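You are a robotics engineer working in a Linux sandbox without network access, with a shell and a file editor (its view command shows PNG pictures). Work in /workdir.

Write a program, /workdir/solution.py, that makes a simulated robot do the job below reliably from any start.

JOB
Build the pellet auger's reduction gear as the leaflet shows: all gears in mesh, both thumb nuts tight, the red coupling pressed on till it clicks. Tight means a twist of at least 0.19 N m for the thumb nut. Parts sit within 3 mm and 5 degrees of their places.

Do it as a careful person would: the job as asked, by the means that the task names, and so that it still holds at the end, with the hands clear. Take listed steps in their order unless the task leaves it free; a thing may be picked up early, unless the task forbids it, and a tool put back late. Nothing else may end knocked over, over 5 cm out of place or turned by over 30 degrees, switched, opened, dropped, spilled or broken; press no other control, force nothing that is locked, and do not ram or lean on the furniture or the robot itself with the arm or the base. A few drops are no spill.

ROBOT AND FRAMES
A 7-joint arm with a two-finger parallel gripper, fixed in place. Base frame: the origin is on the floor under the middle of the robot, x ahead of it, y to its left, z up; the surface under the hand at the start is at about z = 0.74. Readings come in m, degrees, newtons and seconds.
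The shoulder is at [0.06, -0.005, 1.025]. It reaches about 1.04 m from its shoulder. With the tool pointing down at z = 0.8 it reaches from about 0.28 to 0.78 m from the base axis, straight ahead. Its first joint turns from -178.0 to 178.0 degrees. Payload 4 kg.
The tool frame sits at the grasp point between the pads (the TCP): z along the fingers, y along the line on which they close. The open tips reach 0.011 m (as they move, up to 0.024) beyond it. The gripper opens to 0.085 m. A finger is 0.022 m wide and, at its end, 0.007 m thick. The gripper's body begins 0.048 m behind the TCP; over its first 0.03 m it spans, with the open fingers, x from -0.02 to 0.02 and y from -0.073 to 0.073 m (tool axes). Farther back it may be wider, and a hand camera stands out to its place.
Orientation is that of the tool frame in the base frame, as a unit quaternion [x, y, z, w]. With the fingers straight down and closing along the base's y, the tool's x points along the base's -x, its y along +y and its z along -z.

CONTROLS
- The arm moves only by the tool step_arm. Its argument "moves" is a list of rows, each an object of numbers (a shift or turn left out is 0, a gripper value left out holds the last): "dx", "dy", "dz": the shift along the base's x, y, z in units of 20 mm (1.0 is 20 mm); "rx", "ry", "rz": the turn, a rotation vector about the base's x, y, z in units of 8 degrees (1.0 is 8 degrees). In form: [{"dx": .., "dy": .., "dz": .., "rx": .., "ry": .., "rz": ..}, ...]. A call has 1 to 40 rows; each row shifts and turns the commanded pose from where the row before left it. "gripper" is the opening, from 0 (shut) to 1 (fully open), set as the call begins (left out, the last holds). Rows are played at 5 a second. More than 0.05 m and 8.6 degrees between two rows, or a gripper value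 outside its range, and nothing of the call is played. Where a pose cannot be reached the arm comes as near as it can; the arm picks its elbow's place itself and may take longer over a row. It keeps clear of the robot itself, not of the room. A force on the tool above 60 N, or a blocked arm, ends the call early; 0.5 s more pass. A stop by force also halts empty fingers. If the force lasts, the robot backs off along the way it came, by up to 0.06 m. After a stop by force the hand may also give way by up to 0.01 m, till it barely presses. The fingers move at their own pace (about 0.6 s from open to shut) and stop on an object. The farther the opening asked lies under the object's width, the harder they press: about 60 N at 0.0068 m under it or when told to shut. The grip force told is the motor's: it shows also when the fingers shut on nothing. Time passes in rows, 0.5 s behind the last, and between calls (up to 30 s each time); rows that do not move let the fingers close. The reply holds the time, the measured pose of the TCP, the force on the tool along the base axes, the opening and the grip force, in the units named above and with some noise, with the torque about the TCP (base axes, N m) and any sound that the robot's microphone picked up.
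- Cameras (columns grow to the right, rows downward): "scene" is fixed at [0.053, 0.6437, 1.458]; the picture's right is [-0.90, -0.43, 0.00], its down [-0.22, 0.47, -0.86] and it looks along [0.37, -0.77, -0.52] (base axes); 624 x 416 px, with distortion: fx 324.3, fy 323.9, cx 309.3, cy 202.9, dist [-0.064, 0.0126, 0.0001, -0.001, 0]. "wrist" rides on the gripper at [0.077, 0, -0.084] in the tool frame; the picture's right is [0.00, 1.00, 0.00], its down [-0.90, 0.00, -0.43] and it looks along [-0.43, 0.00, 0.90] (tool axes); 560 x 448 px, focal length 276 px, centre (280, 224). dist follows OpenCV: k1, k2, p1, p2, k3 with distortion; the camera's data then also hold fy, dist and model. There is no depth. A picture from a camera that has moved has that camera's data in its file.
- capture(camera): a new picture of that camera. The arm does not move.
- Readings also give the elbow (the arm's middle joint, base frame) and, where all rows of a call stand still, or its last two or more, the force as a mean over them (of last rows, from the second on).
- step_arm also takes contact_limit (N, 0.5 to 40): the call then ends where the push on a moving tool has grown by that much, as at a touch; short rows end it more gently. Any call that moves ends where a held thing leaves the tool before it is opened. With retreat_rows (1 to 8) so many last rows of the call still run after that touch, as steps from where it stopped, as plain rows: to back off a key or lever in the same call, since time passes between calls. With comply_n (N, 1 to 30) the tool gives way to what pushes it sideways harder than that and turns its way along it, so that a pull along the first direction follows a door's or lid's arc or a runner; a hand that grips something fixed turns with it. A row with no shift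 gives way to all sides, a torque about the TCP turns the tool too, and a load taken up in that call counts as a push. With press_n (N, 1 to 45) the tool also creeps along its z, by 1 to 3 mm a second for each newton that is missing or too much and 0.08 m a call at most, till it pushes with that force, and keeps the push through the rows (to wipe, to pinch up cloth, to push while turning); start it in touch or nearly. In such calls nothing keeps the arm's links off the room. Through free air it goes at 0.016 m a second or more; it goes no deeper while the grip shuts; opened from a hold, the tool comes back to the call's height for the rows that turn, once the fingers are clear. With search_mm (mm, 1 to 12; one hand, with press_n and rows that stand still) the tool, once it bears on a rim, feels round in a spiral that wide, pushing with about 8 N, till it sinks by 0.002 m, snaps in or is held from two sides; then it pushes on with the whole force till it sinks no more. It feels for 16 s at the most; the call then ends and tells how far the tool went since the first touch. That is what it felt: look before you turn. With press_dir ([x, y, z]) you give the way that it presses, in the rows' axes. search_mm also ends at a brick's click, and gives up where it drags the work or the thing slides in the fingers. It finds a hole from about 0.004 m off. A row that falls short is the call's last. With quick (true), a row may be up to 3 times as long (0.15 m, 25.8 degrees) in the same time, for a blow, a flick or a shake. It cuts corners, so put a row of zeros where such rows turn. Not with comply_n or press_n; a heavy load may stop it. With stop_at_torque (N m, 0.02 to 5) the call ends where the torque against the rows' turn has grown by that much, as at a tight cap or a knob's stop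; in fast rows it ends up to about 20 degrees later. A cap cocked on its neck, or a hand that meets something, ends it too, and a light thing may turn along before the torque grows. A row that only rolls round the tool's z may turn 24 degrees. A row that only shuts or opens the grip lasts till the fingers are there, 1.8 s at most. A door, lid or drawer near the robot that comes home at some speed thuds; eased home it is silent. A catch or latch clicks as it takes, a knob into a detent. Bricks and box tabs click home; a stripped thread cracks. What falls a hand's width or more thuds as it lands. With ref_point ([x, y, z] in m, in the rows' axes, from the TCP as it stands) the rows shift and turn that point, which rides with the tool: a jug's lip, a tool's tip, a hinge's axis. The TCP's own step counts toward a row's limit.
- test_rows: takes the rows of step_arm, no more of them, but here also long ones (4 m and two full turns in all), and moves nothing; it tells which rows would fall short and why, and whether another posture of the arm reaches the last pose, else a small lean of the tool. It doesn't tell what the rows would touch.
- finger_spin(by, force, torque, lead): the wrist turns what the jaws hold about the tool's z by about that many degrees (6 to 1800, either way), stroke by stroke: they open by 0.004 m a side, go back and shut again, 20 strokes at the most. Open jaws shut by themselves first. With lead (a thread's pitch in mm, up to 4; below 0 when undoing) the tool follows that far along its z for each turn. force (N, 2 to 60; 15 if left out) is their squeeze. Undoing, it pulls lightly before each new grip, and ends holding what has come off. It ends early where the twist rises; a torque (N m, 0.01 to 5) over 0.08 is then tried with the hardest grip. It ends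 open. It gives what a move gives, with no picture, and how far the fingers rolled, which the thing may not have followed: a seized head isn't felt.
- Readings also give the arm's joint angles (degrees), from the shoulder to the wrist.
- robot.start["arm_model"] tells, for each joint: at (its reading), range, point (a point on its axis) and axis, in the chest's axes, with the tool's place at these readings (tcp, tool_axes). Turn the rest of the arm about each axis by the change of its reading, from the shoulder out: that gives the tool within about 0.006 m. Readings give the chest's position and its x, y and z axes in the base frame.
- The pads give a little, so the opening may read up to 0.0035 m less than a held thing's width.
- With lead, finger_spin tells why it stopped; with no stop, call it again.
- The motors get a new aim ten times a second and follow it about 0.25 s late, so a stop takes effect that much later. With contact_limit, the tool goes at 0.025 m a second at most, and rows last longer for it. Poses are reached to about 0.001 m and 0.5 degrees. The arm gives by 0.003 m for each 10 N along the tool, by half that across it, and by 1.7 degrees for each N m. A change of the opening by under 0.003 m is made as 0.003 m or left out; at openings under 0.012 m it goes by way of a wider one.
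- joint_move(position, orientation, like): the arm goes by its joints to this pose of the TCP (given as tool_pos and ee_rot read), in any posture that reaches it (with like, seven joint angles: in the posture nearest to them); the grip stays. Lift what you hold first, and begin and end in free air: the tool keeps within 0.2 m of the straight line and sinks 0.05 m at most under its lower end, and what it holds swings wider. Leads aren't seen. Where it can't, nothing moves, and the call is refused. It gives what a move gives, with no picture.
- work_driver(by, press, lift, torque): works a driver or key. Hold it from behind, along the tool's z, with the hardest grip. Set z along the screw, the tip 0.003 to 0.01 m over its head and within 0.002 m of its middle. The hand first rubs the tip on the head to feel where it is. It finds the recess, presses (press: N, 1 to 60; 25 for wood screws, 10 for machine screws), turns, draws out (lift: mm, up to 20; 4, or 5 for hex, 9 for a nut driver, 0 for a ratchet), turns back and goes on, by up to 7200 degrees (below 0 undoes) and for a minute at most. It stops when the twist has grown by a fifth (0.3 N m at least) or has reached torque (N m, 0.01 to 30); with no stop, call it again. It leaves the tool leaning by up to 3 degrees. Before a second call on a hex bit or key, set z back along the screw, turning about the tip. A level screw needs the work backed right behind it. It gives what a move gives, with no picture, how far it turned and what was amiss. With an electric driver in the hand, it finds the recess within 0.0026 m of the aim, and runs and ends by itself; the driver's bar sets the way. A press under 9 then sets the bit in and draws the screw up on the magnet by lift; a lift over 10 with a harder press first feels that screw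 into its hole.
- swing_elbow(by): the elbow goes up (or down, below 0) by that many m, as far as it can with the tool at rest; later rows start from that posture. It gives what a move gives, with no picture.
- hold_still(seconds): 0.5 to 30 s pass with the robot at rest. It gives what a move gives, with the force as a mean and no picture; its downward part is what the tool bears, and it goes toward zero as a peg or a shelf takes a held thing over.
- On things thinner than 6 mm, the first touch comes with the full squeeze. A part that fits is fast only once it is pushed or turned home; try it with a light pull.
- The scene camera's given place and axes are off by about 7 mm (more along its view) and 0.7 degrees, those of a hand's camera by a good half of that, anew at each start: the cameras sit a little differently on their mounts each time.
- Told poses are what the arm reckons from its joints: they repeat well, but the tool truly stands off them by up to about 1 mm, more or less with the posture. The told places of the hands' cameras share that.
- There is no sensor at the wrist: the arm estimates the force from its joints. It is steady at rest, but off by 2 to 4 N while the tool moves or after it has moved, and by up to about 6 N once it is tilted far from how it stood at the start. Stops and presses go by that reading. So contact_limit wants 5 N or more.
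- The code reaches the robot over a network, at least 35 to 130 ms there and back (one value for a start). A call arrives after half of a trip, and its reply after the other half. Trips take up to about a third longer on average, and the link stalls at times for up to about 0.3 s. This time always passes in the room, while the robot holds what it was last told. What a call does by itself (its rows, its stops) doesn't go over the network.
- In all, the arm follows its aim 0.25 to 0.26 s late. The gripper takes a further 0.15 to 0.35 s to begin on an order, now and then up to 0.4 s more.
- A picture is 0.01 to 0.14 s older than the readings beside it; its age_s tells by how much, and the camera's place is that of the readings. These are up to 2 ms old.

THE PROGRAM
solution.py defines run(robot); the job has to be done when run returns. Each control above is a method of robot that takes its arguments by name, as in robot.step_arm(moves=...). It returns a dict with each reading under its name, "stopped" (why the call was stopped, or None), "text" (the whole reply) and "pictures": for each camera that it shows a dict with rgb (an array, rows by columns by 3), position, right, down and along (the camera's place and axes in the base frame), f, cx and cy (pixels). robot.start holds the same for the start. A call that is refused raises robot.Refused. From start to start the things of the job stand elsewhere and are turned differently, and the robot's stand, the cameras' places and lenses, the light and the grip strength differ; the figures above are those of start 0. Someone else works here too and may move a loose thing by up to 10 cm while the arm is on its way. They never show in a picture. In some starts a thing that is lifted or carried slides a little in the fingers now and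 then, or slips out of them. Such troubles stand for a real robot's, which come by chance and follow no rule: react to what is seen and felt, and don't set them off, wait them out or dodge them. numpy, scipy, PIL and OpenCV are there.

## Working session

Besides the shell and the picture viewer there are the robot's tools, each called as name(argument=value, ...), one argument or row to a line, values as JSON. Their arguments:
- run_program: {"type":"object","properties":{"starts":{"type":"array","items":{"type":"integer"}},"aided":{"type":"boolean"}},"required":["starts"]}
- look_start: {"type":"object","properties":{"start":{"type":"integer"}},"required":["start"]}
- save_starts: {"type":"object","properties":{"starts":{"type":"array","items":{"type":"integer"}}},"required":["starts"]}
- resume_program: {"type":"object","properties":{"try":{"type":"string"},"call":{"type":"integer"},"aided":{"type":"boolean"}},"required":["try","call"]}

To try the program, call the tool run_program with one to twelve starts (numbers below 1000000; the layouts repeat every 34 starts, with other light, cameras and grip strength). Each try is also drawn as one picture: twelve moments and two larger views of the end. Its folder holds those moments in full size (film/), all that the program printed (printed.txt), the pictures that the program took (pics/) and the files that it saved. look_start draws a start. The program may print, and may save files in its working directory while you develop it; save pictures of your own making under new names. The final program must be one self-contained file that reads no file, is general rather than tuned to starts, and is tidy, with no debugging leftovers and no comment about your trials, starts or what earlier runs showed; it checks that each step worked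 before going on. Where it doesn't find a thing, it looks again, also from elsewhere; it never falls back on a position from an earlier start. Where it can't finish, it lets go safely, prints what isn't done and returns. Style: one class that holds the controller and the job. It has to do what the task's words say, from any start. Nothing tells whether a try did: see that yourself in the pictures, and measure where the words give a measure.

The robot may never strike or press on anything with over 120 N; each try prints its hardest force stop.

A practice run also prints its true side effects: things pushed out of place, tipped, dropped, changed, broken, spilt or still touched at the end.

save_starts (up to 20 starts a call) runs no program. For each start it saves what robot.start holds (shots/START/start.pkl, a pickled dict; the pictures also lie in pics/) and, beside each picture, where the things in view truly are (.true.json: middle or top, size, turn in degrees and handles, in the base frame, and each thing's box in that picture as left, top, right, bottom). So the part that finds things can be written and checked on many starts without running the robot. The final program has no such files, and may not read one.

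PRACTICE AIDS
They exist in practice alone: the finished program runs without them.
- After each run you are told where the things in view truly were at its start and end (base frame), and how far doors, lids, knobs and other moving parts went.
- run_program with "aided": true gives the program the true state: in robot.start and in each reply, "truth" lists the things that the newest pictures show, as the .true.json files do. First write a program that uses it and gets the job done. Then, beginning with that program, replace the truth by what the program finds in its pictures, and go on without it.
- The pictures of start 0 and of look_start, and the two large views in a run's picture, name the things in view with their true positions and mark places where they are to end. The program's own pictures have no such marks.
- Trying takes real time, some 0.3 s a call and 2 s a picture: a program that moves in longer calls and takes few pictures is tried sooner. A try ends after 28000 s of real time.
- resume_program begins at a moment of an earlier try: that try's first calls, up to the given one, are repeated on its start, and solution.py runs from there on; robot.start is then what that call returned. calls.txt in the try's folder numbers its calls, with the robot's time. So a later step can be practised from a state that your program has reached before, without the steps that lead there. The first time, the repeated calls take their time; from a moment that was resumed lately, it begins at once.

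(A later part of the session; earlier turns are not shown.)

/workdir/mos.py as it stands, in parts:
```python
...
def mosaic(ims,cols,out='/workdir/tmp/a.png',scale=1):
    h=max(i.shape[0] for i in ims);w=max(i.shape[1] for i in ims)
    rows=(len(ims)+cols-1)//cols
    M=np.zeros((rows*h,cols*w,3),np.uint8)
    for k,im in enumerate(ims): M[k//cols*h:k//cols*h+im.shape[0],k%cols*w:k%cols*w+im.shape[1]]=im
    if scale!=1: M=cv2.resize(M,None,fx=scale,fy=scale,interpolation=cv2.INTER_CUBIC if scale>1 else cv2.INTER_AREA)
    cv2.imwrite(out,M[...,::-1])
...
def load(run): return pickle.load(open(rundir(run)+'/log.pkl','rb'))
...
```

View /workdir/tmp/a.png

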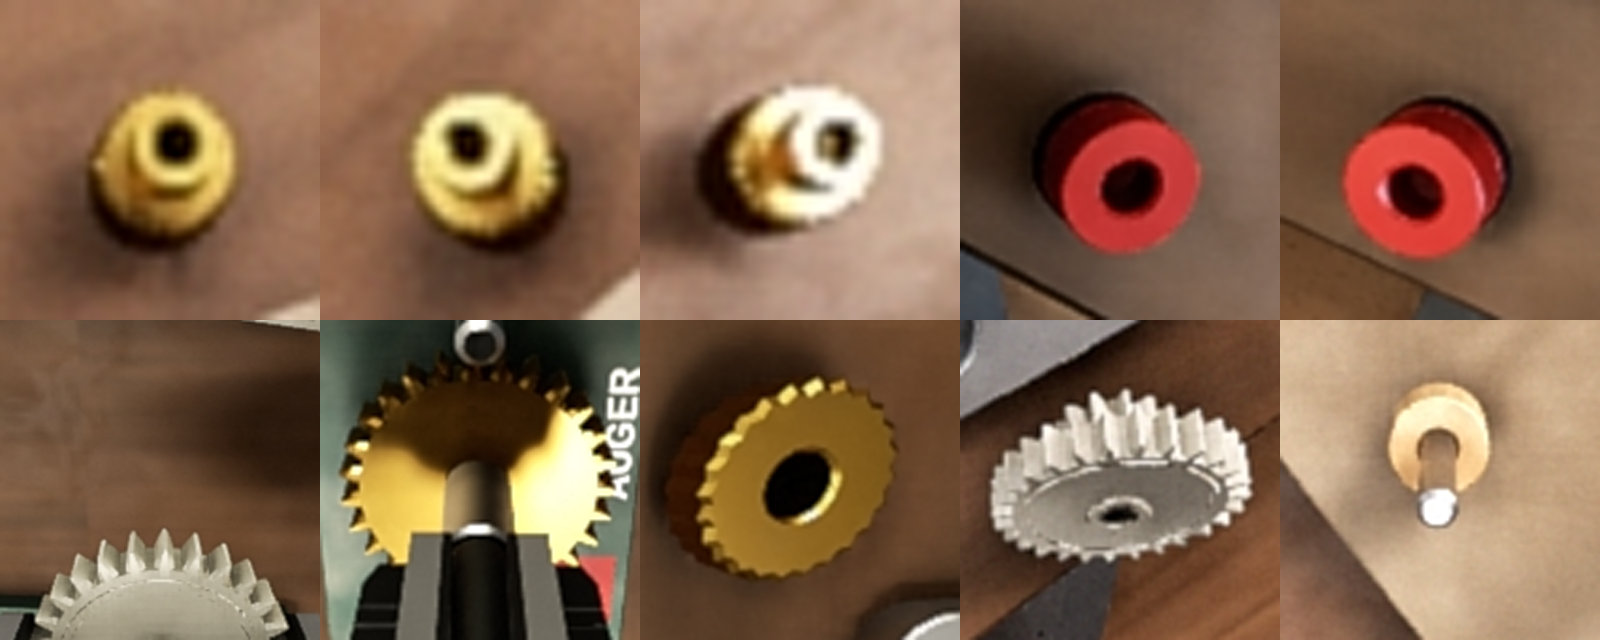

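```bash
mkdir -p /workdir/src; cd /workdir; python3 - <<'E'
import pickle,numpy as np
from mos import *
L=load('9_0'); p=L[1]['pictures']['wrist']; print({k:(v if k!='rgb' else v.shape) for k,v in p.items()}); print([k for k in L[1]]); print(L[0]['pictures']['scene'].keys())
from scipy.spatial.transform import Rotation as Rot
for s in (0,3,5,9):
    L=load(f'9_{s}')
    for r in (L[1],L[8],L[14]):
        p=r['pictures']['wrist']; R=Rot.from_quat(r['ee_rot']).as_matrix()
        print(s,p['f'],p['cx'],p['cy'],np.round(R.T@(np.array(p['position'])-r['tool_pos'])*1e3,2),np.round(R.T@p['along'],4),np.round(R.T@p['right'],4),p.get('age_s'))
import glob,json
fs=[]
for s in range(34):
    st=pickle.load(open(f'shots/{s}/start.pkl','rb')); p=st['pictures']['wrist']; fs.append((p['f'],p['cx'],p['cy'],'dist' in p,p['rgb'].shape))
print(set(fs))
for s in range(34):
    T=json.load(open(f'shots/{s}/pics/000_scene.true.json')); T=T if isinstance(T,list) else T['things']
    b=[t for t in T if t['name']=='gear base'][0]; c=np.array(b['centre'][:2]); a=np.radians(b['yaw']); e=np.array([np.cos(a),np.sin(a)])*.111
    print(s,np.round(sorted([np.linalg.norm(c+e-[.06,0]),np.linalg.norm(c-e-[.06,0])]),3),round((b['yaw']-np.degrees(np.arctan2(c[1],c[0]-.06))+180)%360-180),end=' | ')
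E
```

```text
{'position': array([ 0.2502, -0.4896,  1.126 ]), 'right': array([-0.8902, -0.4556, -0.0034]), 'down': array([-0.4129,  0.8036,  0.4287]), 'along': array([-0.1926,  0.3831, -0.9034]), 'f': 276.5, 'cx': 280.0, 'cy': 224.0, 'age_s': 0.027, 'rgb': (448, 560, 3)}
['stopped', 'text', 'time', 'tool_pos', 'ee_rot', 'ft_force', 'torque', 'gripper_width', 'finger_force', 'joint angles', 'elbow', "joints allow a turn about the tool's z of", 'chest position', 'chest axes', 'truth', 'pictures', 'taken', 'tag']
dict_keys(['position', 'right', 'down', 'along', 'f', 'cx', 'cy', 'fy', 'dist', 'model', 'age_s', 'rgb'])
0 276.5 280.0 224.0 [ 76.95  -0.85 -84.92] [-4.309e-01  6.000e-04  9.024e-01] [ 6.e-04  1.e+00 -4.e-04] 0.027
0 276.5 280.0 224.0 [ 77.71  -0.52 -84.56] [-4.304e-01  1.000e-04  9.027e-01] [1.2e-03 1.0e+00 6.0e-04] 0.042
0 276.5 280.0 224.0 [ 76.5   -0.37 -85.11] [-0.4322 -0.0015  0.9018] [-9.0e-04  1.0e+00  1.3e-03] 0.045
3 276.5 280.0 224.0 [ 75.97   0.36 -84.75] [-4.315e-01  1.000e-04  9.020e-01] [6.e-04 1.e+00 2.e-04] 0.032
3 276.5 280.0 224.0 [ 76.6   -0.48 -85.05] [-0.4311  0.      0.9024] [-8.e-04  1.e+00 -4.e-04] 0.02
3 276.5 280.0 224.0 [ 75.94   0.23 -84.63] [-4.313e-01  4.000e-04  9.022e-01] [-2.e-04  1.e+00 -6.e-04] 0.044
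5 276.5 280.0 224.0 [ 77.13  -0.22 -85.35] [-4.306e-01  4.000e-04  9.026e-01] [-0.0017  1.     -0.0012] 0.046
5 276.5 280.0 224.0 [ 77.59   0.14 -84.91] [-4.315e-01 -5.000e-04  9.021e-01] [-0.001  1.    -0.   ] 0.047
5 276.5 280.0 224.0 [ 77.23  -0.25 -85.56] [-0.4315 -0.0012  0.9021] [-0.0029  1.     -0.    ] 0.043
9 276.5 280.0 224.0 [ 76.3   -0.14 -84.98] [-4.304e-01 -2.000e-04  9.027e-01] [-8.000e-04  9.999e-01 -1.000e-04] 0.035
9 276.5 280.0 224.0 [ 77.32  -0.72 -85.18] [-4.306e-01  5.000e-04  9.026e-01] [ 1.e-03  1.e+00 -1.e-04] 0.026
9 276.5 280.0 224.0 [ 76.4   -0.37 -84.93] [-4.322e-01 -8.000e-04  9.018e-01] [-3.e-04  1.e+00  7.e-04] 0.028
{(276.5, 280.0, 224.0, False, (448, 560, 3))}
0 [0.455 0.498] 79 | 1 [0.619 0.689] -71 | 2 [0.471 0.522] -103 | 3 [0.546 0.59 ] 78 | 4 [0.545 0.569] -84 | 5 [0.538 0.658] 57 | 6 [0.584 0.593] -92 | 7 [0.562 0.567] -91 | 8 [0.624 0.645] -95 | 9 [0.532 0.559] -83 | 10 [0.546 0.59 ] 102 | 11 [0.479 0.486] -88 | 12 [0.444 0.454] -93 | 13 [0.507 0.529] 96 | 14 [0.425 0.642] -12 | 15 [0.418 0.496] -69 | 16 [0.492 0.504] 87 | 17 [0.521 0.616] -116 | 18 [0.536 0.568] -81 | 19 [0.546 0.596] -103 | 20 [0.682 0.711] -98 | 21 [0.549 0.567] -85 | 22 [0.418 0.531] 59 | 23 [0.51  0.522] 87 | 24 [0.404 0.526] -56 | 25 [0.501 0.546] -102 | 26 [0.51  0.516] -92 | 27 [0.487 0.525] -80 | 28 [0.523 0.691] 140 | 29 [0.402 0.51 ] 120 | 30 [0.659 0.662] -91 | 31 [0.413 0.419] -92 | 32 [0.362 0.584] 2 | 33 [0.464 0.684] 8 | 
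```

```bash
cd /workdir; cat > src/shapes.py <<'E'
"""Builds the pellet auger's reduction gear with a wrist camera and a two-finger gripper."""
from functools import lru_cache
from types import SimpleNamespace as Record

import cv2
import numpy as np
from scipy.spatial.transform import Rotation

MM = 0.001
UP = np.array([0.0, 0.0, 1.0])
TABLE = 0.740

# ---------------------------------------------------------------------------------------------
# Shapes. All sizes are in mm; z runs up from the underside of a thing as it sits when fitted.
# ---------------------------------------------------------------------------------------------

# Round things: a first point (r, z), then (r, z, surface of the stretch that ends there).
PROFILES = {
    'bearing': [(5.2, 0), (7.6, 0, 'steel'), (10.5, 0, 'seal'), (12.8, 0, 'steel'),
                (12.8, 8, 'steel side'), (10.5, 8, 'steel'), (7.6, 8, 'seal'), (5.2, 8, 'steel'),
                (5.2, 0, 'bore')],
    'pin': [(0, 0), (4, 0, 'steel'), (4, 57, 'steel side'), (0, 57, 'steel')],
    'short spacer': [(4.3, 0), (7.4, 0, 'brass'), (7.4, 13, 'brass side'), (4.3, 13, 'brass'),
                     (4.3, 0, 'bore')],
    'long spacer': [(4.5, 0), (8.8, 0, 'grey'), (8.8, 41, 'black'), (4.5, 41, 'grey'),
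                    (4.5, 0, 'black')],
    'wheel': [(0, 0), (4.85, 0, 'steel'), (4.85, 9, 'steel side'), (26.6, 9, 'brass'),
              (26.6, 19.5, 'brass side'), (6.75, 19.5, 'brass'), (6.75, 44, 'steel side'),
              (4.85, 44, 'steel'), (4.85, 76.5, 'steel side'), (0, 76.5, 'steel')],
    'double gear': [(4.2, 0), (10.8, 0, 'nylon'), (10.8, 14.5, 'nylon'), (26.6, 14.5, 'nylon'),
                    (26.6, 25, 'nylon'), (7.2, 25, 'nylon'), (7.2, 27, 'nylon'),
                    (4.2, 27, 'nylon'), (4.2, 0, 'bore')],
    'pinion': [(0, 0), (4.85, 0, 'steel'), (4.85, 7.5, 'steel side'), (7, 7.5, 'steel'),
               (7, 31, 'steel side'), (10.8, 31, 'dark'), (10.8, 45, 'dark'), (4.85, 45, 'dark'),
               (4.85, 70, 'steel side'), (0, 70, 'steel')],
    'nut': [(4.3, 0), (7.6, 0, 'brass'), (7.6, 5, 'brass side'), (12.5, 5, 'brass'),
            (12.5, 17, 'brass side'), (4.3, 17, 'brass'), (4.3, 0, 'bore')],
    'coupling': [(5.2, 16), (5.2, 0, 'bore'), (12.5, 0, 'red'), (12.5, 14, 'red'),
                 (12.5, 19, 'black'), (12.5, 24, 'red'), (0, 24, 'red')],
    'stud': [(0, 0), (4, 0, 'steel'), (4, 63, 'steel side'), (0, 63, 'steel')],
    'holder': [(4.5, 0), (10, 0, 'wood'), (10, 16, 'wood'), (4.5, 16, 'wood'), (4.5, 0, 'bore')],
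    'peg': [(0, 0), (3, 0, 'wood'), (3, 10, 'wood'), (0, 10, 'wood')],
}
# Toothed rims, by the radius that stands for them in the profile: (teeth, root, tip).
TEETH = {26.6: (30, 24.6, 28.9), 10.8: (12, 8.4, 12.7)}
# Flat things: half length, half width, height, corner radius, surface, holes as (x, r, z).
SLABS = {
    'base': (132, 40, 16, 9, 'green', [(x, r, z) for s in (-1, 1) for x, r, z in (
        (s * 57.5, 13.4, 16), (s * 19.2, 4.3, 16))]),
    'plate': (125, 23, 10, 7, 'steel', [(x, r, z) for s in (-1, 1) for x, r, z in (
        (s * 57.5, 13.3, 10), (s * 57.5, 7.3, 5), (s * 19.2, 4.3, 10), (s * 111, 4.75, 10))]),
    'board': (115, 140, 12, 0, 'board', []),
}
LABEL = (-128, -92, -36.5, -18.5)


def unit(v):
    return v / (np.linalg.norm(v, axis=-1, keepdims=True) + 1e-12)


def turn(axis, degrees):
    return Rotation.from_euler(axis, degrees, degrees=True).as_matrix()


def thing(kind, place, axes=np.eye(3)):
    """A thing whose underside's middle is at place; the third of its axes is its own up."""
    return Record(kind=kind, p=np.array(place, float), R=np.array(axes, float), score=0.0)


def local(item, x, y, z):
    """The point of a thing at x, y, z mm in its own frame."""
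    return item.p + item.R @ np.array([x, y, z]) * MM


@lru_cache(None)
def stretches(kind):
    """Rows r0, z0, r1, z1 (m) of a round thing's profile."""
    corners = np.array([point[:2] for point in PROFILES[kind]], float) * MM
    return np.hstack([corners[:-1], corners[1:]])


def height(kind):
    return SLABS[kind][2] * MM if kind in SLABS else stretches(kind)[:, 1::2].max()


def cast(kind, origins, rays):
    """Where rays, in a thing's own frame, first meet it: their length and the stretch met."""
    if kind in SLABS:
        long, wide, high = np.array(SLABS[kind][:3]) * MM
        rays = np.where(abs(rays) < 1e-9, 1e-9, rays)
        a, b = ([-long, -wide, 0] - origins) / rays, ([long, wide, high] - origins) / rays
        near, far = np.minimum(a, b).max(1), np.maximum(a, b).min(1)
        return np.where((near < far) & (near > 0), near, np.inf), np.zeros(len(rays), int)
    r0, z0, r1, z1 = stretches(kind).T[:, :, None]
    (ox, oy, oz), (dx, dy, dz) = np.broadcast_to(origins, rays.shape).T, rays.T
    a, b, c = dx * dx + dy * dy + 1e-12, ox * dx + oy * dy, ox * ox + oy * oy
    with np.errstate(invalid='ignore', divide='ignore'):
        flat = (z0 - oz) / dz
        rr = c + flat * (2 * b + a * flat)
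        on_face = (z0 == z1) & (rr >= np.minimum(r0, r1) ** 2) & (rr <= np.maximum(r0, r1) ** 2)
        wall = (-b - np.sign(z1 - z0) * np.sqrt(b * b - a * (c - r0 * r0))) / a
        z = oz + wall * dz
        on_wall = (z0 != z1) & (z >= np.minimum(z0, z1)) & (z <= np.maximum(z0, z1))
    length = np.where(on_face, flat, np.where(on_wall, wall, np.inf))
    length[length <= 0] = np.inf
    return length.min(0), length.argmin(0)


def circle(r, z, step, x=0.0):
    angle = np.linspace(0, 2 * np.pi, max(8, int(2 * np.pi * r / step)), endpoint=False)
    c, s, zero = np.cos(angle), np.sin(angle), 0 * angle
    return np.c_[x + r * c, r * s, z + zero, -s, c, zero]


def line(a, b, step):
    a, b = np.array(a, float), np.array(b, float)
    count = max(1, int(round(np.linalg.norm(b - a) / step)))
    share = (np.arange(count)[:, None] + 0.5) / count
    return np.c_[a + share * (b - a), np.tile(unit(b - a), (count, 1))]


def rim(x0, x1, y0, y1, z, corner, step):
    return np.vstack([line((x0 + corner, y, z), (x1 - corner, y, z), step) for y in (y0, y1)]
                     + [line((x, y0 + corner, z), (x, y1 - corner, z), step) for x in (x0, x1)])


@lru_cache(None)
def creases(kind, step, teeth):
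    """Points and directions (rows of six, m) along the edges that are fixed on a thing."""
    if kind in SLABS:
        long, wide, high, corner, _, holes = SLABS[kind]
        rows = [rim(-long, long, -wide, wide, high, corner, 2 * step)]
        rows += [circle(r, z, step, x) for x, r, z in holes]
        if kind == 'base':
            rows.append(rim(*LABEL, high, 1, step))
    else:
        corners = sorted({point[:2] for point in PROFILES[kind] if point[0] > 0})
        rows = [circle(r, z, step) for r, z in corners if r not in TEETH]
        for r in TEETH if teeth else ():
            levels = [z for radius, z in corners if radius == r]
            count, root, tip = TEETH[r]
            for k in range(count * bool(levels)):
                for side in (-1, 1):
                    flank = line((root + 0.6, side * 1.55, max(levels) - 1.5),
                                 (tip - 0.5, side * 0.45, max(levels) - 1.5), 1.7)
                    rows.append((flank.reshape(-1, 3) @ turn('z', 360 * k / count).T).reshape(-1, 6))
    return np.vstack(rows) * [MM, MM, MM, 1, 1, 1]


def outline(kind, eye, step, teeth=True):
    """The edges of a thing that an eye (in the thing's frame) sees, as rows like creases."""
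    rows = [creases(kind, step, teeth)]
    if kind in PROFILES:
        away, bearing = np.hypot(*eye[:2]), np.arctan2(eye[1], eye[0])
        for r, z0, r1, z1 in stretches(kind):
            if z1 > z0 and away > r and round(r / MM, 2) not in TEETH:
                for angle in bearing + np.arccos(r / away) * np.array([-1, 1]):
                    x, y = r * np.cos(angle), r * np.sin(angle)
                    slant = away / np.linalg.norm(eye)
                    rows.append(line((x, y, z0), (x, y, z1), step * MM / max(slant, 0.2)))
    rows = np.vstack(rows)
    if kind in PROFILES:
        toothed = np.isin(kind, ('wheel', 'double gear', 'pinion'))
        rows = rows[cast(kind, eye, rows[:, :3] - eye)[0] > 1 - (2.5 if toothed else 0.6) * MM
                    / np.linalg.norm(eye)]
    return rows


def hidden(points, eye, items):
    """Which points have one of the things between them and the eye."""
    out = np.zeros(len(points), bool)
    for item in items:
        length = cast(item.kind, (eye - item.p) @ item.R, (points - eye) @ item.R)[0]
        out |= length < 1 - MM / np.linalg.norm(points - eye, axis=1)
    return out

E
cat > src/fit.py <<'E'

# ---------------------------------------------------------------------------------------------
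# Pictures, and the fit of a shape's edges to them
# ---------------------------------------------------------------------------------------------

def project(view, points):
    """Pixel columns and rows of points, and their depth."""
    x, y, z = np.moveaxis((points - view.eye) @ view.axes, -1, 0)
    z = np.maximum(z, 1e-3)
    return view.cx + view.f * x / z, view.cy + view.f * y / z, z


def in_sight(view, u, v):
    rows, columns = view.free.shape
    return view.free[np.clip(v + 0.5, 0, rows - 1).astype(int),
                     np.clip(u + 0.5, 0, columns - 1).astype(int)]


def edge_offsets(view, item, others, reach):
    """How far the picture's edges lie from a thing's, looked for within reach pixels.

    Gives the edge points, the pixels that each gains across its edge per m of shift, the
    offsets and how distinct each edge is (0 to 1).
    """
    eye = (view.eye - item.p) @ item.R
    step = float(np.clip(round(2.2 * np.linalg.norm(eye) / view.f / MM * 2) / 2, 1, 4))
    rows = outline(item.kind, eye, step)
    points, along = item.p + rows[:, :3] @ item.R.T, rows[:, 3:] @ item.R.T
    u, v, z = project(view, points)
    seen = in_sight(view, u, v) & ~hidden(points, view.eye, others)
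    points, along, u, v, z = points[seen], along[seen], u[seen], v[seen], z[seen]
    if not len(points):
        return points, points, u, u
    right, down, ahead = view.axes.T
    du = (view.f * right - (u - view.cx)[:, None] * ahead) / z[:, None]
    dv = (view.f * down - (v - view.cy)[:, None] * ahead) / z[:, None]
    nu, nv = unit(np.c_[-(dv * along).sum(1), (du * along).sum(1)]).T
    s = np.arange(-np.ceil(reach) - 1, np.ceil(reach) + 1.1, 0.5)
    strip = [cv2.remap(view.image, (u[:, None] + nu[:, None] * s + side * nv[:, None]).astype('f4'),
                       (v[:, None] + nv[:, None] * s - side * nu[:, None]).astype('f4'),
                       cv2.INTER_LINEAR, borderMode=cv2.BORDER_REPLICATE) for side in (-0.7, 0.7)]
    strip = (strip[0] + strip[1]) / 2
    slope = np.linalg.norm(strip[:, 2:] - strip[:, :-2], axis=2)
    s, middle = s[2:-2], slope[:, 1:-1]
    peak = (middle >= slope[:, :-2]) & (middle > slope[:, 2:])
    sharp = middle ** 2 / (middle ** 2 + EDGE ** 2)
    best = (peak * sharp * middle ** 0.3 * np.exp(-(s / reach) ** 2)).argmax(1)
    k = np.arange(len(best))
    a, b, c = slope[k, best], slope[k, best + 1], slope[k, best + 2]
    offset = s[best] + np.clip(0.25 * (a - c) / np.minimum(a - 2 * b + c, -1e-6), -0.3, 0.3)
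    return points, nu[:, None] * du + nv[:, None] * dv, offset, (peak * sharp)[k, best]


EDGE = 0.035


def make_view(picture, mount, opening):
    """A wrist picture with its camera's place corrected by mount (shift, then turn)."""
    left, _, right = np.linalg.svd(np.c_[picture['right'], picture['down'], picture['along']])
    view = Record(rgb=picture['rgb'], f=picture['f'], cx=picture['cx'], cy=picture['cy'],
                  told=(np.array(picture['position'], float), left @ right))
    place_view(view, mount)
    view.image = np.sqrt(view.rgb.astype('f4') / 255 + 0.02)
    view.free = np.zeros(view.rgb.shape[:2], bool)
    view.free[3:255, 3:-3] = True
    return view


def place_view(view, mount):
    eye, axes = view.told
    view.eye = eye + axes @ mount[:3]
    view.axes = axes @ Rotation.from_rotvec(mount[3:]).as_matrix()


def studs(base):
    return [thing('stud', local(base, x, 0, 16), base.R) for x in (-111, 111)]


def refine(item, views, slack, others=(), reaches=(4, 3, 2, 1.5, 1), frame=np.eye(3), mount=None):
    """Moves a thing till its edges lie on the pictures' edges.

    slack is how far it may be off: three shifts (m) and three turns (rad) along frame's axes.
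    If the camera's mount is given, that is fitted too. Sets match, the share of edges found.
    """
    count = 6 if mount is None else 12
    stiffness = np.diag(1 / np.r_[slack, MOUNT_SLACK][:count] ** 2)
    moved = np.zeros(count) if mount is None else np.r_[np.zeros(6), mount]
    for reach in reaches:
        pivot = item.p + item.R[:, 2] * height(item.kind) / 2
        pieces = [item] + (studs(item) if item.kind == 'base' else [])
        rows, offsets, weights = [], [], []
        for view in views:
            for piece in pieces:
                blockers = [other for other in [*pieces[1:], *others] if other is not piece]
                points, gain, offset, weight = edge_offsets(view, piece, blockers, reach)
                rows.append(np.c_[gain @ frame, np.cross(points - pivot, gain) @ frame,
                                  -gain @ view.axes,
                                  -np.cross(points - view.eye, gain) @ view.axes][:, :count])
                offsets.append(offset)
                weights.append(weight)
        rows, offsets, weights = np.vstack(rows), np.hstack(offsets), np.hstack(weights)
        step, scale = np.zeros(count), max(0.5, reach / 2.5)
        for _ in range(4):
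            w = weights / (1 + ((offsets - rows @ step) / scale) ** 2) / (2 * scale) ** 2
            normal = rows.T @ (rows * w[:, None]) + stiffness
            step = np.linalg.solve(normal, rows.T @ (w * offsets) - stiffness @ moved)
        moved += step
        spin = Rotation.from_rotvec(frame @ step[3:6]).as_matrix()
        item.p, item.R = pivot + frame @ step[:3] + spin @ (item.p - pivot), spin @ item.R
        if mount is not None:
            mount[:] = moved[6:]
            for view in views:
                place_view(view, mount)
    near = np.exp(-((offsets - rows @ step) / 0.8) ** 2)
    item.match = float((weights * near).sum() / (len(weights) + 10))
    item.spread = np.sqrt(np.diag(np.linalg.inv(normal)))
    return item


MOUNT_SLACK = np.array([0.004] * 3 + [0.008] * 3)
FLAT = np.array([0.01, 0.01, 1e-5, 1e-5, 1e-5, 0.1])

E
cat > build.sh <<'E'
#!/bin/bash
cd /workdir; cat src/shapes.py src/fit.py $(ls src/find.py src/plan.py src/job.py 2>/dev/null) > gear.py
E
chmod +x build.sh; ./build.sh
cat > dv.py <<'E'
from gear import *
from mos import load,mosaic,rundir
import time,pickle
np.set_printoptions(precision=2,suppress=True,linewidth=170)
NAME={'gear base':'base','sealed bearing':'bearing','axle pin':'pin','double gear':'double gear','short spacer':'short spacer','long spacer':'long spacer','brass gear wheel':'wheel','motor pinion':'pinion','bearing plate':'plate','thumb nut':'nut','drive coupling':'coupling','parts board':'board'}
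STARTS=(0,3,5,9,12,16,21,24,28,33)
def draw(view,items,sc=2,crop=None,col=(0,255,255)):
    im=cv2.resize(view.rgb,None,fx=sc,fy=sc,interpolation=cv2.INTER_CUBIC)
    for it in items:
        for p in [it]+(studs(it) if it.kind=='base' else []):
            rows=outline(p.kind,(view.eye-p.p)@p.R,1.5); u,v,z=project(view,p.p+rows[:,:3]@p.R.T)
            for a,b in zip((u+.5)*sc-.5,(v+.5)*sc-.5):
                if 0<=a<im.shape[1]-1 and 0<=b<im.shape[0]-1: im[int(b+.5),int(a+.5)]=col
    if crop is not None:
        P,h=crop; u,v,z=project(view,P); H=int(h*sc); im=cv2.copyMakeBorder(im,H,H,H,H,0); u=int(np.clip(u,0,559)*sc); v=int(np.clip(v,0,447)*sc); im=im[v:v+2*H,u:u+2*H].copy()
    return im
E
cat > t_cal.py <<'E'
from dv import *
out={}
for s in STARTS:
    L=load(f'9_{s}'); t=[t for t in L[0]['truth'] if t['name']=='gear base'][0]
    mount=np.zeros(6); V=[make_view(r['pictures']['wrist'],mount,.085) for r in L[1:]]
    b=thing('base',[*t['centre'][:2],.74],turn('z',t['yaw'])); t0=time.time()
    refine(b,V[:17],FLAT,reaches=(12,8,6,4,3,2,1.5,1,1),mount=mount)
    print(s,'mount',mount[:3]*1e3,np.degrees(mount[3:]),'base',(b.p-t['centre'])[:2]*1e3,round(np.degrees(np.arctan2(b.R[1,0],b.R[0,0]))-t['yaw'],2),'match %.2f'%b.match,b.spread[6:9]*1e3,'%.1fs'%(time.time()-t0))
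    m2=np.zeros(6); b2=thing('base',b.p,b.R)
    refine(b2,V[12:17],FLAT,reaches=(12,8,6,4,3,2,1.5,1,1),mount=m2); print('    5 views',m2[:3]*1e3,np.degrees(m2[3:]),(b2.p-b.p)*1e3,'%.2f'%b2.match)
    b3=thing('base',b.p,b.R); m3=mount.copy(); [place_view(v,m3) for v in V]
    refine(b3,V[:17],[.01,.01,.01,.02,.02,.1],reaches=(2,1.5,1,1),mount=m3); print('    z free ',m3[:3]*1e3,np.degrees(m3[3:]),(b3.p-b.p)*1e3,np.degrees(b3.R[:2,2]),'%.2f'%b3.match)
    out[s]=(mount,b)
    if s==0:
        [place_view(v,mount) for v in V]; mosaic([draw(v,[b],2)[:560] for v in V[12:16]],2)
pickle.dump(out,open('tmp/cal.pkl','wb'))
E
python3 t_cal.py
```

```text
0 mount [ 1.28 -2.22 -7.18] [-0.58  0.43 -0.41] base [0.75 0.61] -0.27 match 0.72 [0.11 0.14 0.1 ] 0.2s
    5 views [ 1.32 -2.35 -7.4 ] [-0.61  0.47 -0.72] [ 0.09  0.1  -0.  ] 0.73
    z free  [ 1.2  -2.42 -6.61] [-0.57  0.44 -0.42] [ 0.06  0.04 -0.58] [-0.31  0.16] 0.72
3 mount [ -0.1   -1.18 -10.7 ] [ 0.18  0.43 -0.07] base [-0.79  0.19] 0.4 match 0.65 [0.12 0.13 0.11] 0.2s
    5 views [  0.55  -2.18 -10.92] [-0.05  0.28  0.03] [ 0.11 -0.15  0.  ] 0.65
    z free  [ -0.07  -1.17 -10.75] [ 0.18  0.43 -0.07] [0.08 0.06 0.06] [-0.35 -0.26] 0.66
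5 mount [-1.3   1.07  7.75] [ 0.13 -0.19  0.06] base [ 0.8  -1.15] 0.07 match 0.58 [0.12 0.13 0.09] 0.2s
    5 views [-2.25  0.65  6.96] [-0.01  0.14 -0.66] [-0.29  0.62 -0.  ] 0.65
    z free  [-1.19 -0.14  9.29] [ 0.08 -0.27  0.1 ] [ 0.04  0.32 -2.16] [-0.4   0.16] 0.62
9 mount [ 0.79 -1.24  1.01] [-0.03  0.02  0.01] base [0.7  0.56] 0.0 match 0.72 [0.1  0.12 0.1 ] 0.2s
    5 views [-0.18 -1.25  0.81] [-0.04  0.23  0.1 ] [ 0.02  0.02 -0.  ] 0.71
    z free  [ 0.76 -1.74  1.53] [-0.07  0.02 -0.01] [-0.06  0.11 -0.85] [0.13 0.01] 0.73
12 mount [ 1.44 -1.38  6.12] [0.21 0.47 0.06] base [-0.74 -0.26] -0.09 match 0.73 [0.1  0.13 0.09] 0.2s
    5 views [ 0.83 -2.27  5.47] [-0.05  0.61  0.  ] [ 0.01  0.06 -0.  ] 0.71
    z free  [ 1.33 -1.58  6.49] [0.2  0.49 0.07] [ 0.02  0.01 -0.51] [-0.15 -0.19] 0.74
16 mount [-1.06 -0.49 -4.94] [ 0.37  0.79 -0.02] base [ 0.11 -0.51] -0.34 match 0.64 [0.11 0.15 0.11] 0.2s
    5 views [ 0.81 -1.79 -5.41] [0.04 0.35 0.15] [ 0.13 -0.21 -0.  ] 0.66
    z free  [-1.06 -0.52 -4.93] [ 0.37  0.79 -0.01] [ 0.03  0.04 -0.04] [-0.09 -0.24] 0.65
21 mount [ 2.01 -3.96 -1.67] [-0.64  0.24  0.27] base [ 0.84 -0.46] -0.46 match 0.68 [0.1  0.13 0.1 ] 0.2s
    5 views [ 0.5  -2.68 -2.53] [-0.38  0.61  0.13] [-0.06  0.33 -0.  ] 0.70
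    z free  [ 2.   -4.92 -0.99] [-0.73  0.22  0.23] [-0.17  0.26 -1.32] [0.24 0.09] 0.69
24 mount [-4.38  0.04 -1.87] [-0.37  0.08 -0.11] base [ 0.83 -0.15] -0.56 match 0.67 [0.1  0.15 0.1 ] 0.2s
    5 views [-5.09  0.23 -2.03] [-0.34  0.23 -0.04] [-0.02  0.01 -0.  ] 0.67
    z free  [-4.4  -0.11 -1.41] [-0.36  0.07 -0.12] [ 0.04  0.04 -0.51] [-0.06  0.01] 0.67
28 mount [ 2.57 -0.95 -3.1 ] [0.21 0.06 0.12] base [0.08 1.17] 0.12 match 0.73 [0.1  0.16 0.1 ] 0.2s
    5 views [ 3.16 -0.19 -2.98] [ 0.39 -0.1   0.25] [ 0.05 -0.13 -0.  ] 0.74
    z free  [ 2.59 -1.27 -2.71] [0.18 0.05 0.1 ] [-0.04  0.09 -0.54] [-0.06 -0.2 ] 0.73
33 mount [-1.   -1.11 -8.26] [-0.18  0.15  0.06] base [-0.35  0.07] -0.01 match 0.72 [0.11 0.16 0.09] 0.2s
    5 views [-0.11 -2.1  -8.76] [-0.41 -0.04 -0.04] [-0.06 -0.05 -0.  ] 0.73
    z free  [-0.94 -1.6  -7.79] [-0.23  0.13  0.07] [-0.04  0.05 -0.62] [0.1  0.06] 0.73
```

View /workdir/tmp/a.png

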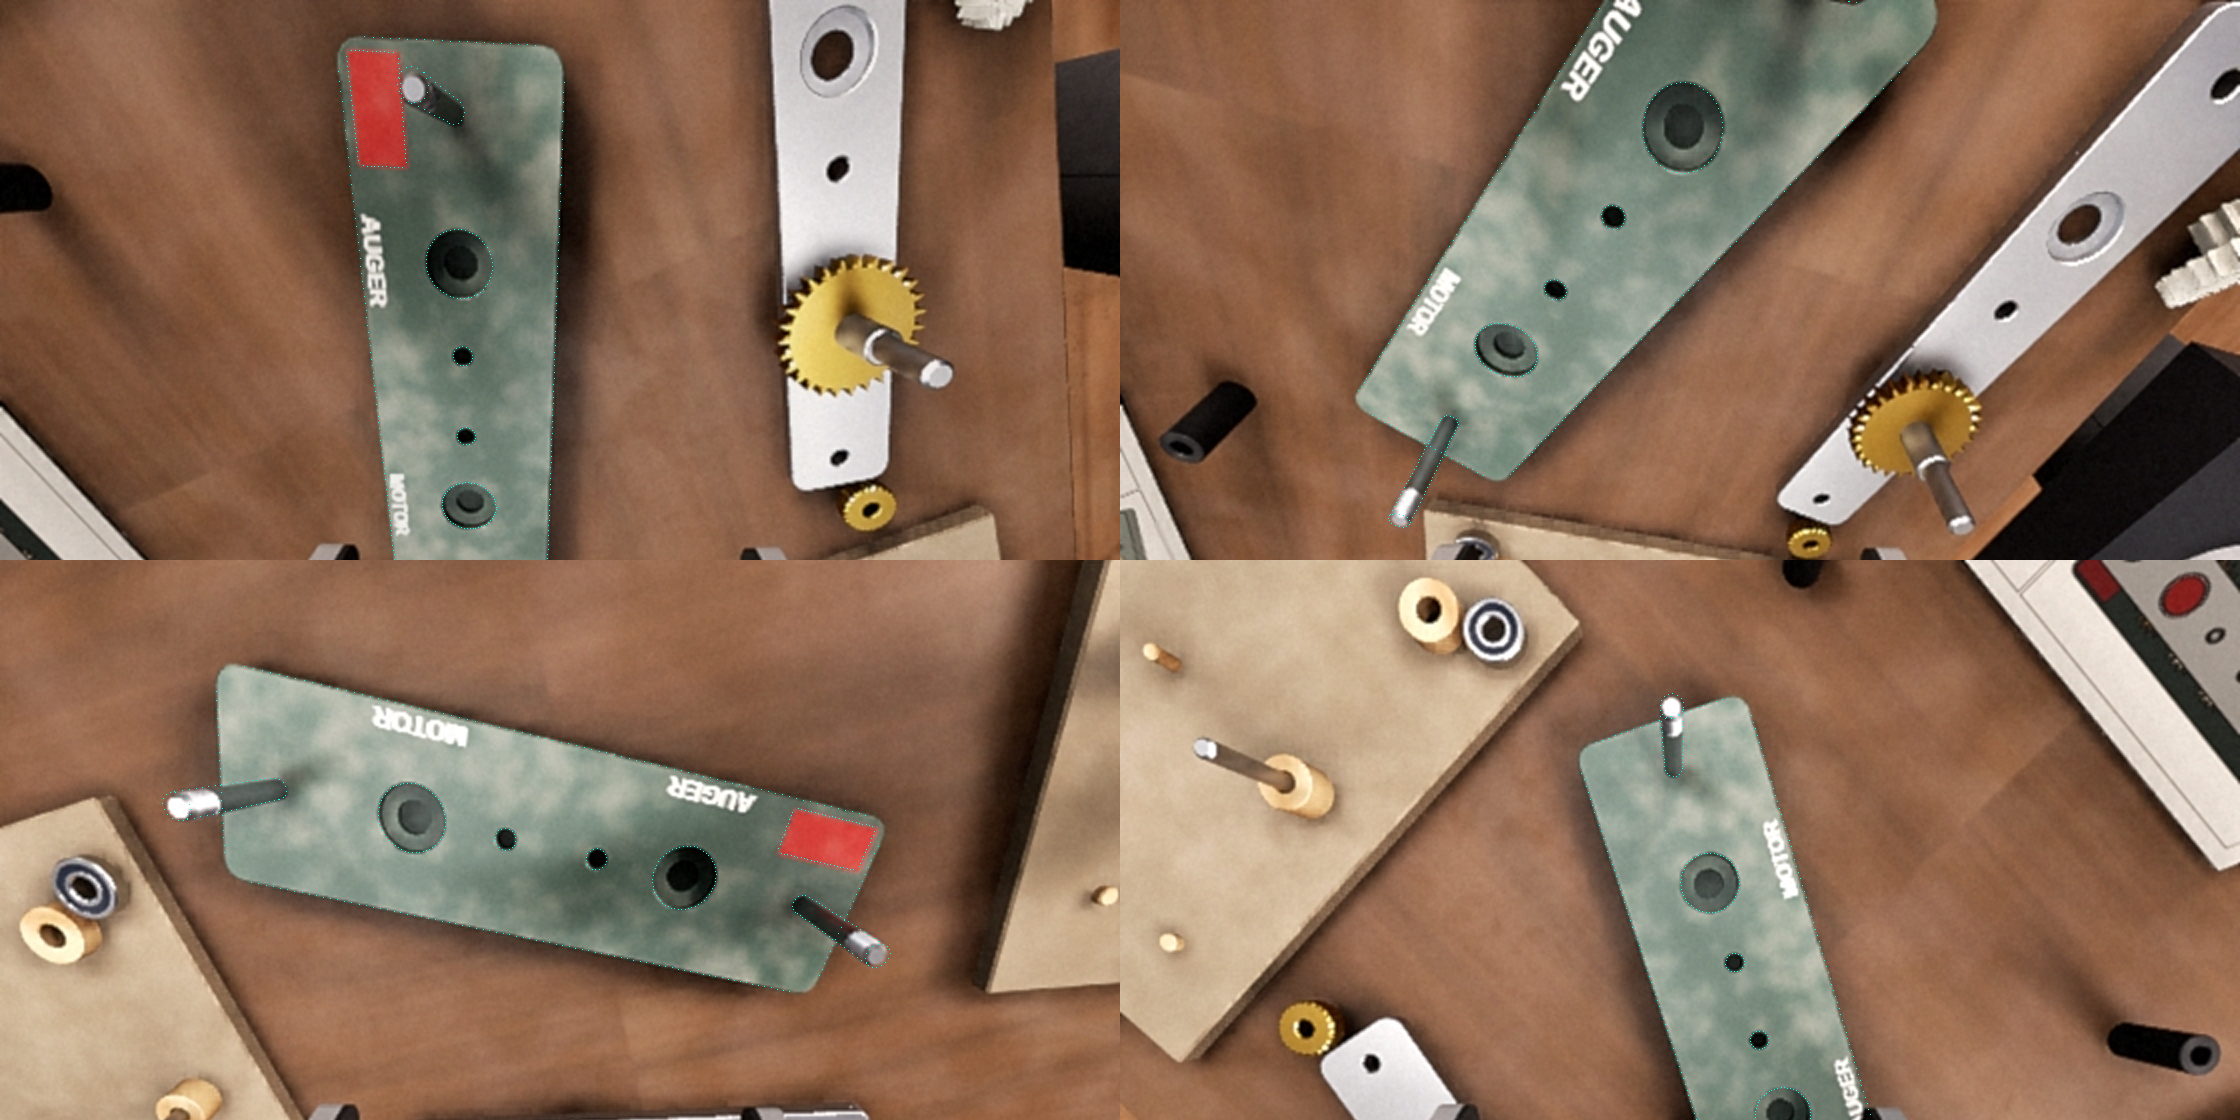

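```bash
cd /workdir; cat >> dv.py <<'E'
def views(s,idx=None):
    L=load(f'9_{s}'); mount,b=pickle.load(open('/workdir/tmp/cal.pkl','rb'))[s]
    V=[]
    for i,r in enumerate(L):
        if i and (idx is None or i in idx):
            v=make_view(r['pictures']['wrist'],mount,r['gripper_width']); v.truth=r['truth']; v.tag=r['tag']; v.i=i; V.append(v)
    return V,b,L
def ortho(V,org,R,w,h,res,mode='best'):
    x,y=np.meshgrid(np.arange(-w/2,w/2,res),np.arange(h/2,-h/2,-res)); P=org+x[...,None]*R[:,0]+y[...,None]*R[:,1]
    out=np.zeros(P.shape,np.uint8); best=np.full(x.shape,-1.)
    for v in V:
        u,w_,z=project(v,P); im=cv2.remap(v.rgb,u.astype('f4'),w_.astype('f4'),cv2.INTER_CUBIC)
        q=np.where(in_sight(v,u,w_),unit(v.eye-P)[...,2],-1); m=q>best; out[m]=im[m]; best[m]=q[m]
    return out
E
python3 - <<'E'
from dv import *
ims=[]
for s in STARTS:
    V,b,L=views(s,range(1,13)); az=np.degrees(np.arctan2(b.p[1],b.p[0]))
    R=turn('z',az-90); ims.append(ortho(V,np.array([*(turn('z',az)@[.55,0,0])[:2],.752]),R,1.5,.8,.0025))
mosaic(ims,3)
E
```

```text
(no output)
```

View /workdir/tmp/a.png

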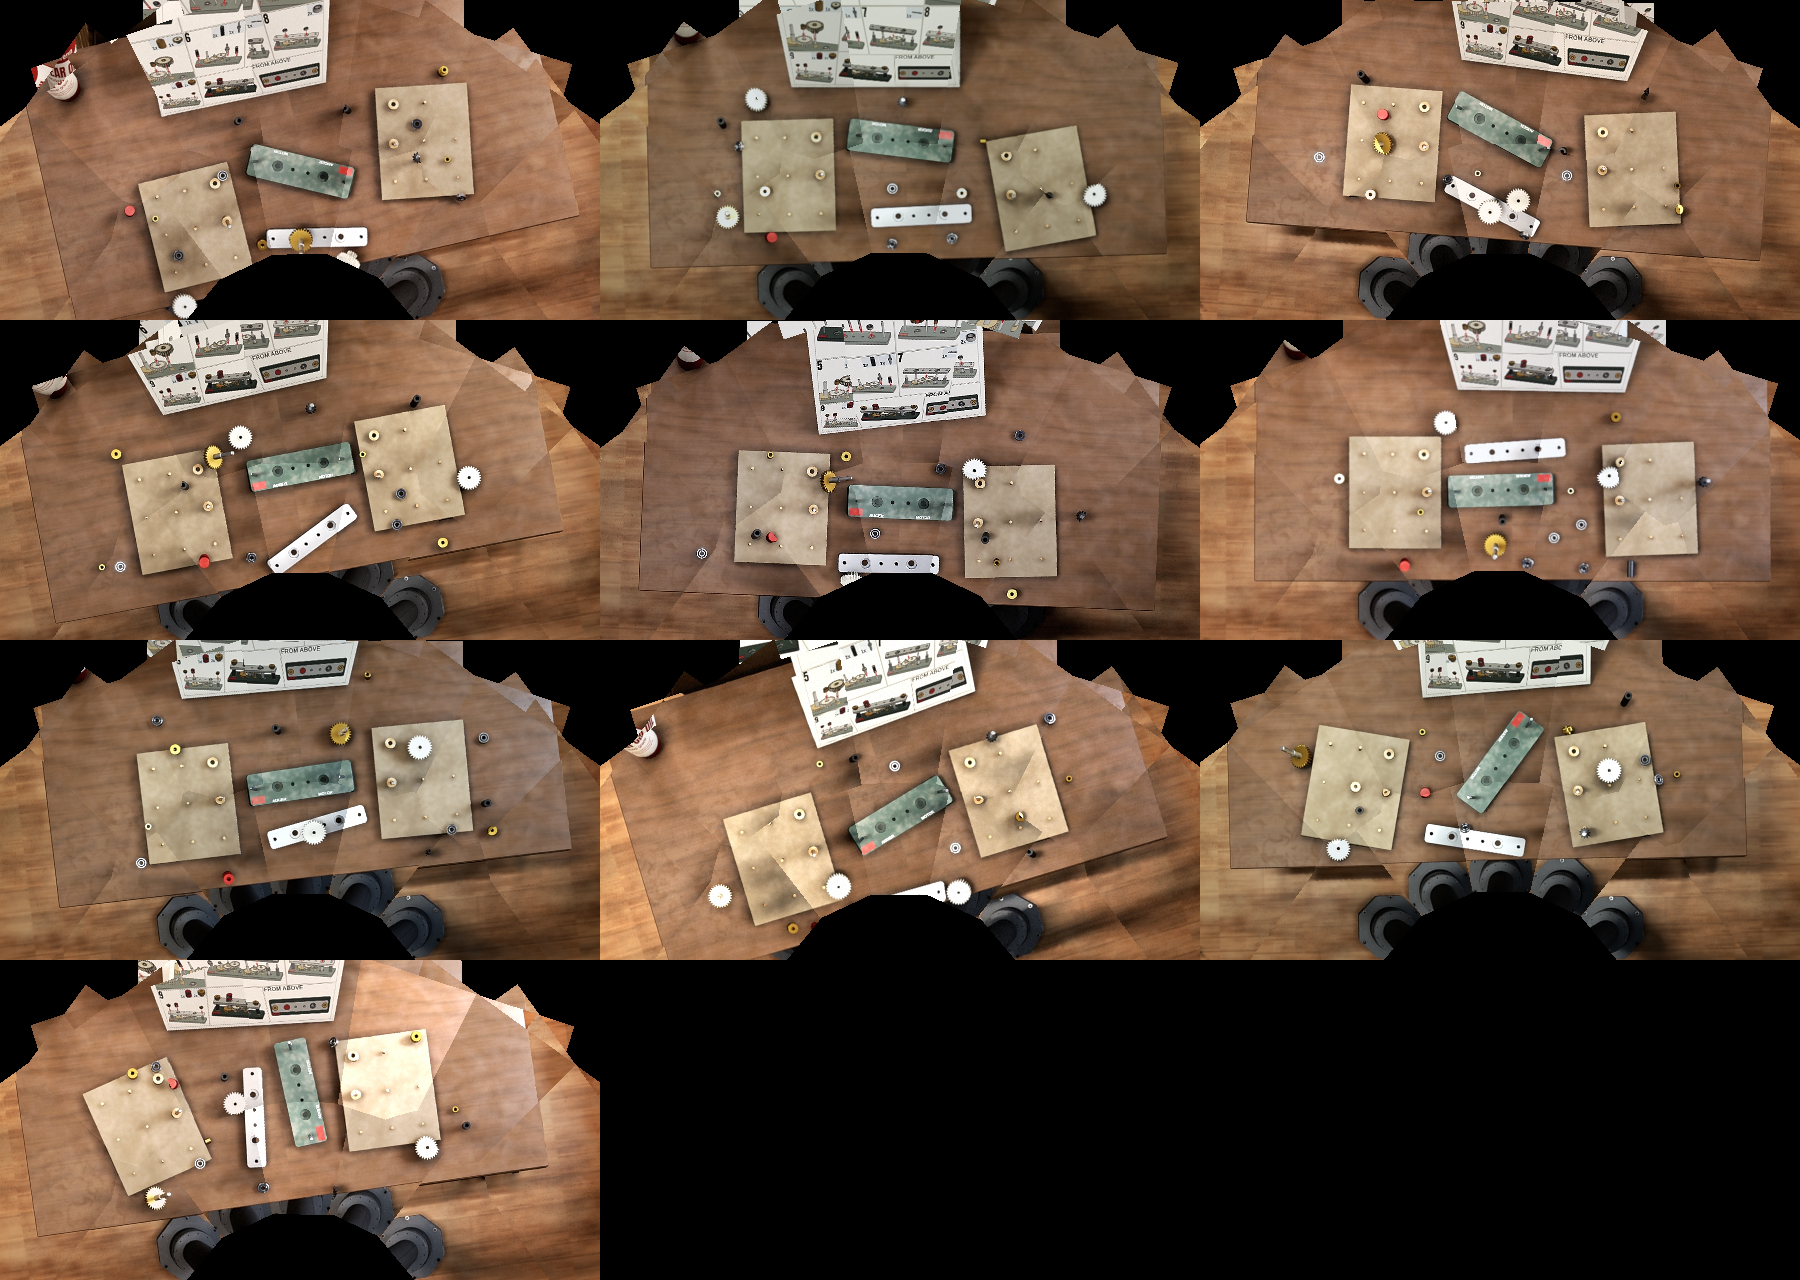

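```bash
cd /workdir; python3 - <<'E'
from dv import *
ims=[]
for s,idx in ((33,(1,2,3,10,11,12)),(3,(2,4,19))):
    L=load(f'9_{s}')
    ims+=[L[i]['pictures']['wrist']['rgb'][:400] for i in idx]
mosaic(ims,3)
for s in STARTS:
    L=load(f'9_{s}'); print(s,[tuple(np.median(L[i]['pictures']['wrist']['rgb'][430:,10:60].reshape(-1,3),0).astype(int).tolist())[1] for i in range(1,13)],[np.median(L[i]['pictures']['wrist']['rgb'][:250].reshape(-1,3),0).astype(int).tolist() for i in (1,3,6,12)])
E
```

```text
0 [7, 9, 3, 2, 2, 3, 5, 4, 7, 11, 26, 12] [[140, 97, 69], [147, 106, 80], [149, 107, 78], [163, 114, 82]]
3 [4, 7, 4, 2, 2, 3, 5, 3, 9, 18, 16, 16] [[101, 75, 52], [133, 121, 98], [131, 101, 74], [114, 84, 58]]
5 [6, 8, 4, 4, 14, 26, 37, 25, 7, 6, 7, 6] [[125, 89, 64], [144, 110, 84], [153, 110, 78], [136, 94, 65]]
9 [16, 8, 4, 3, 3, 3, 3, 3, 2, 5, 7, 4] [[131, 92, 64], [162, 144, 118], [143, 102, 73], [148, 105, 73]]
12 [23, 20, 11, 7, 9, 19, 23, 25, 28, 33, 42, 42] [[106, 78, 61], [140, 118, 100], [127, 93, 72], [115, 82, 62]]
16 [11, 12, 5, 3, 8, 2, 3, 4, 6, 8, 17, 9] [[141, 101, 80], [164, 148, 129], [163, 117, 83], [137, 97, 74]]
21 [12, 11, 2, 2, 4, 3, 3, 2, 2, 4, 9, 4] [[101, 75, 53], [127, 116, 102], [140, 103, 72], [119, 85, 61]]
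24 [4, 5, 7, 4, 4, 4, 5, 6, 11, 12, 9, 3] [[156, 112, 77], [155, 120, 91], [187, 136, 96], [134, 94, 64]]
28 [3, 5, 3, 3, 1, 2, 2, 2, 3, 4, 3, 2] [[122, 92, 67], [144, 115, 89], [149, 115, 84], [121, 92, 66]]
33 [8, 15, 6, 2, 2, 5, 6, 4, 20, 35, 35, 13] [[148, 105, 79], [184, 140, 108], [174, 124, 87], [165, 116, 85]]
```

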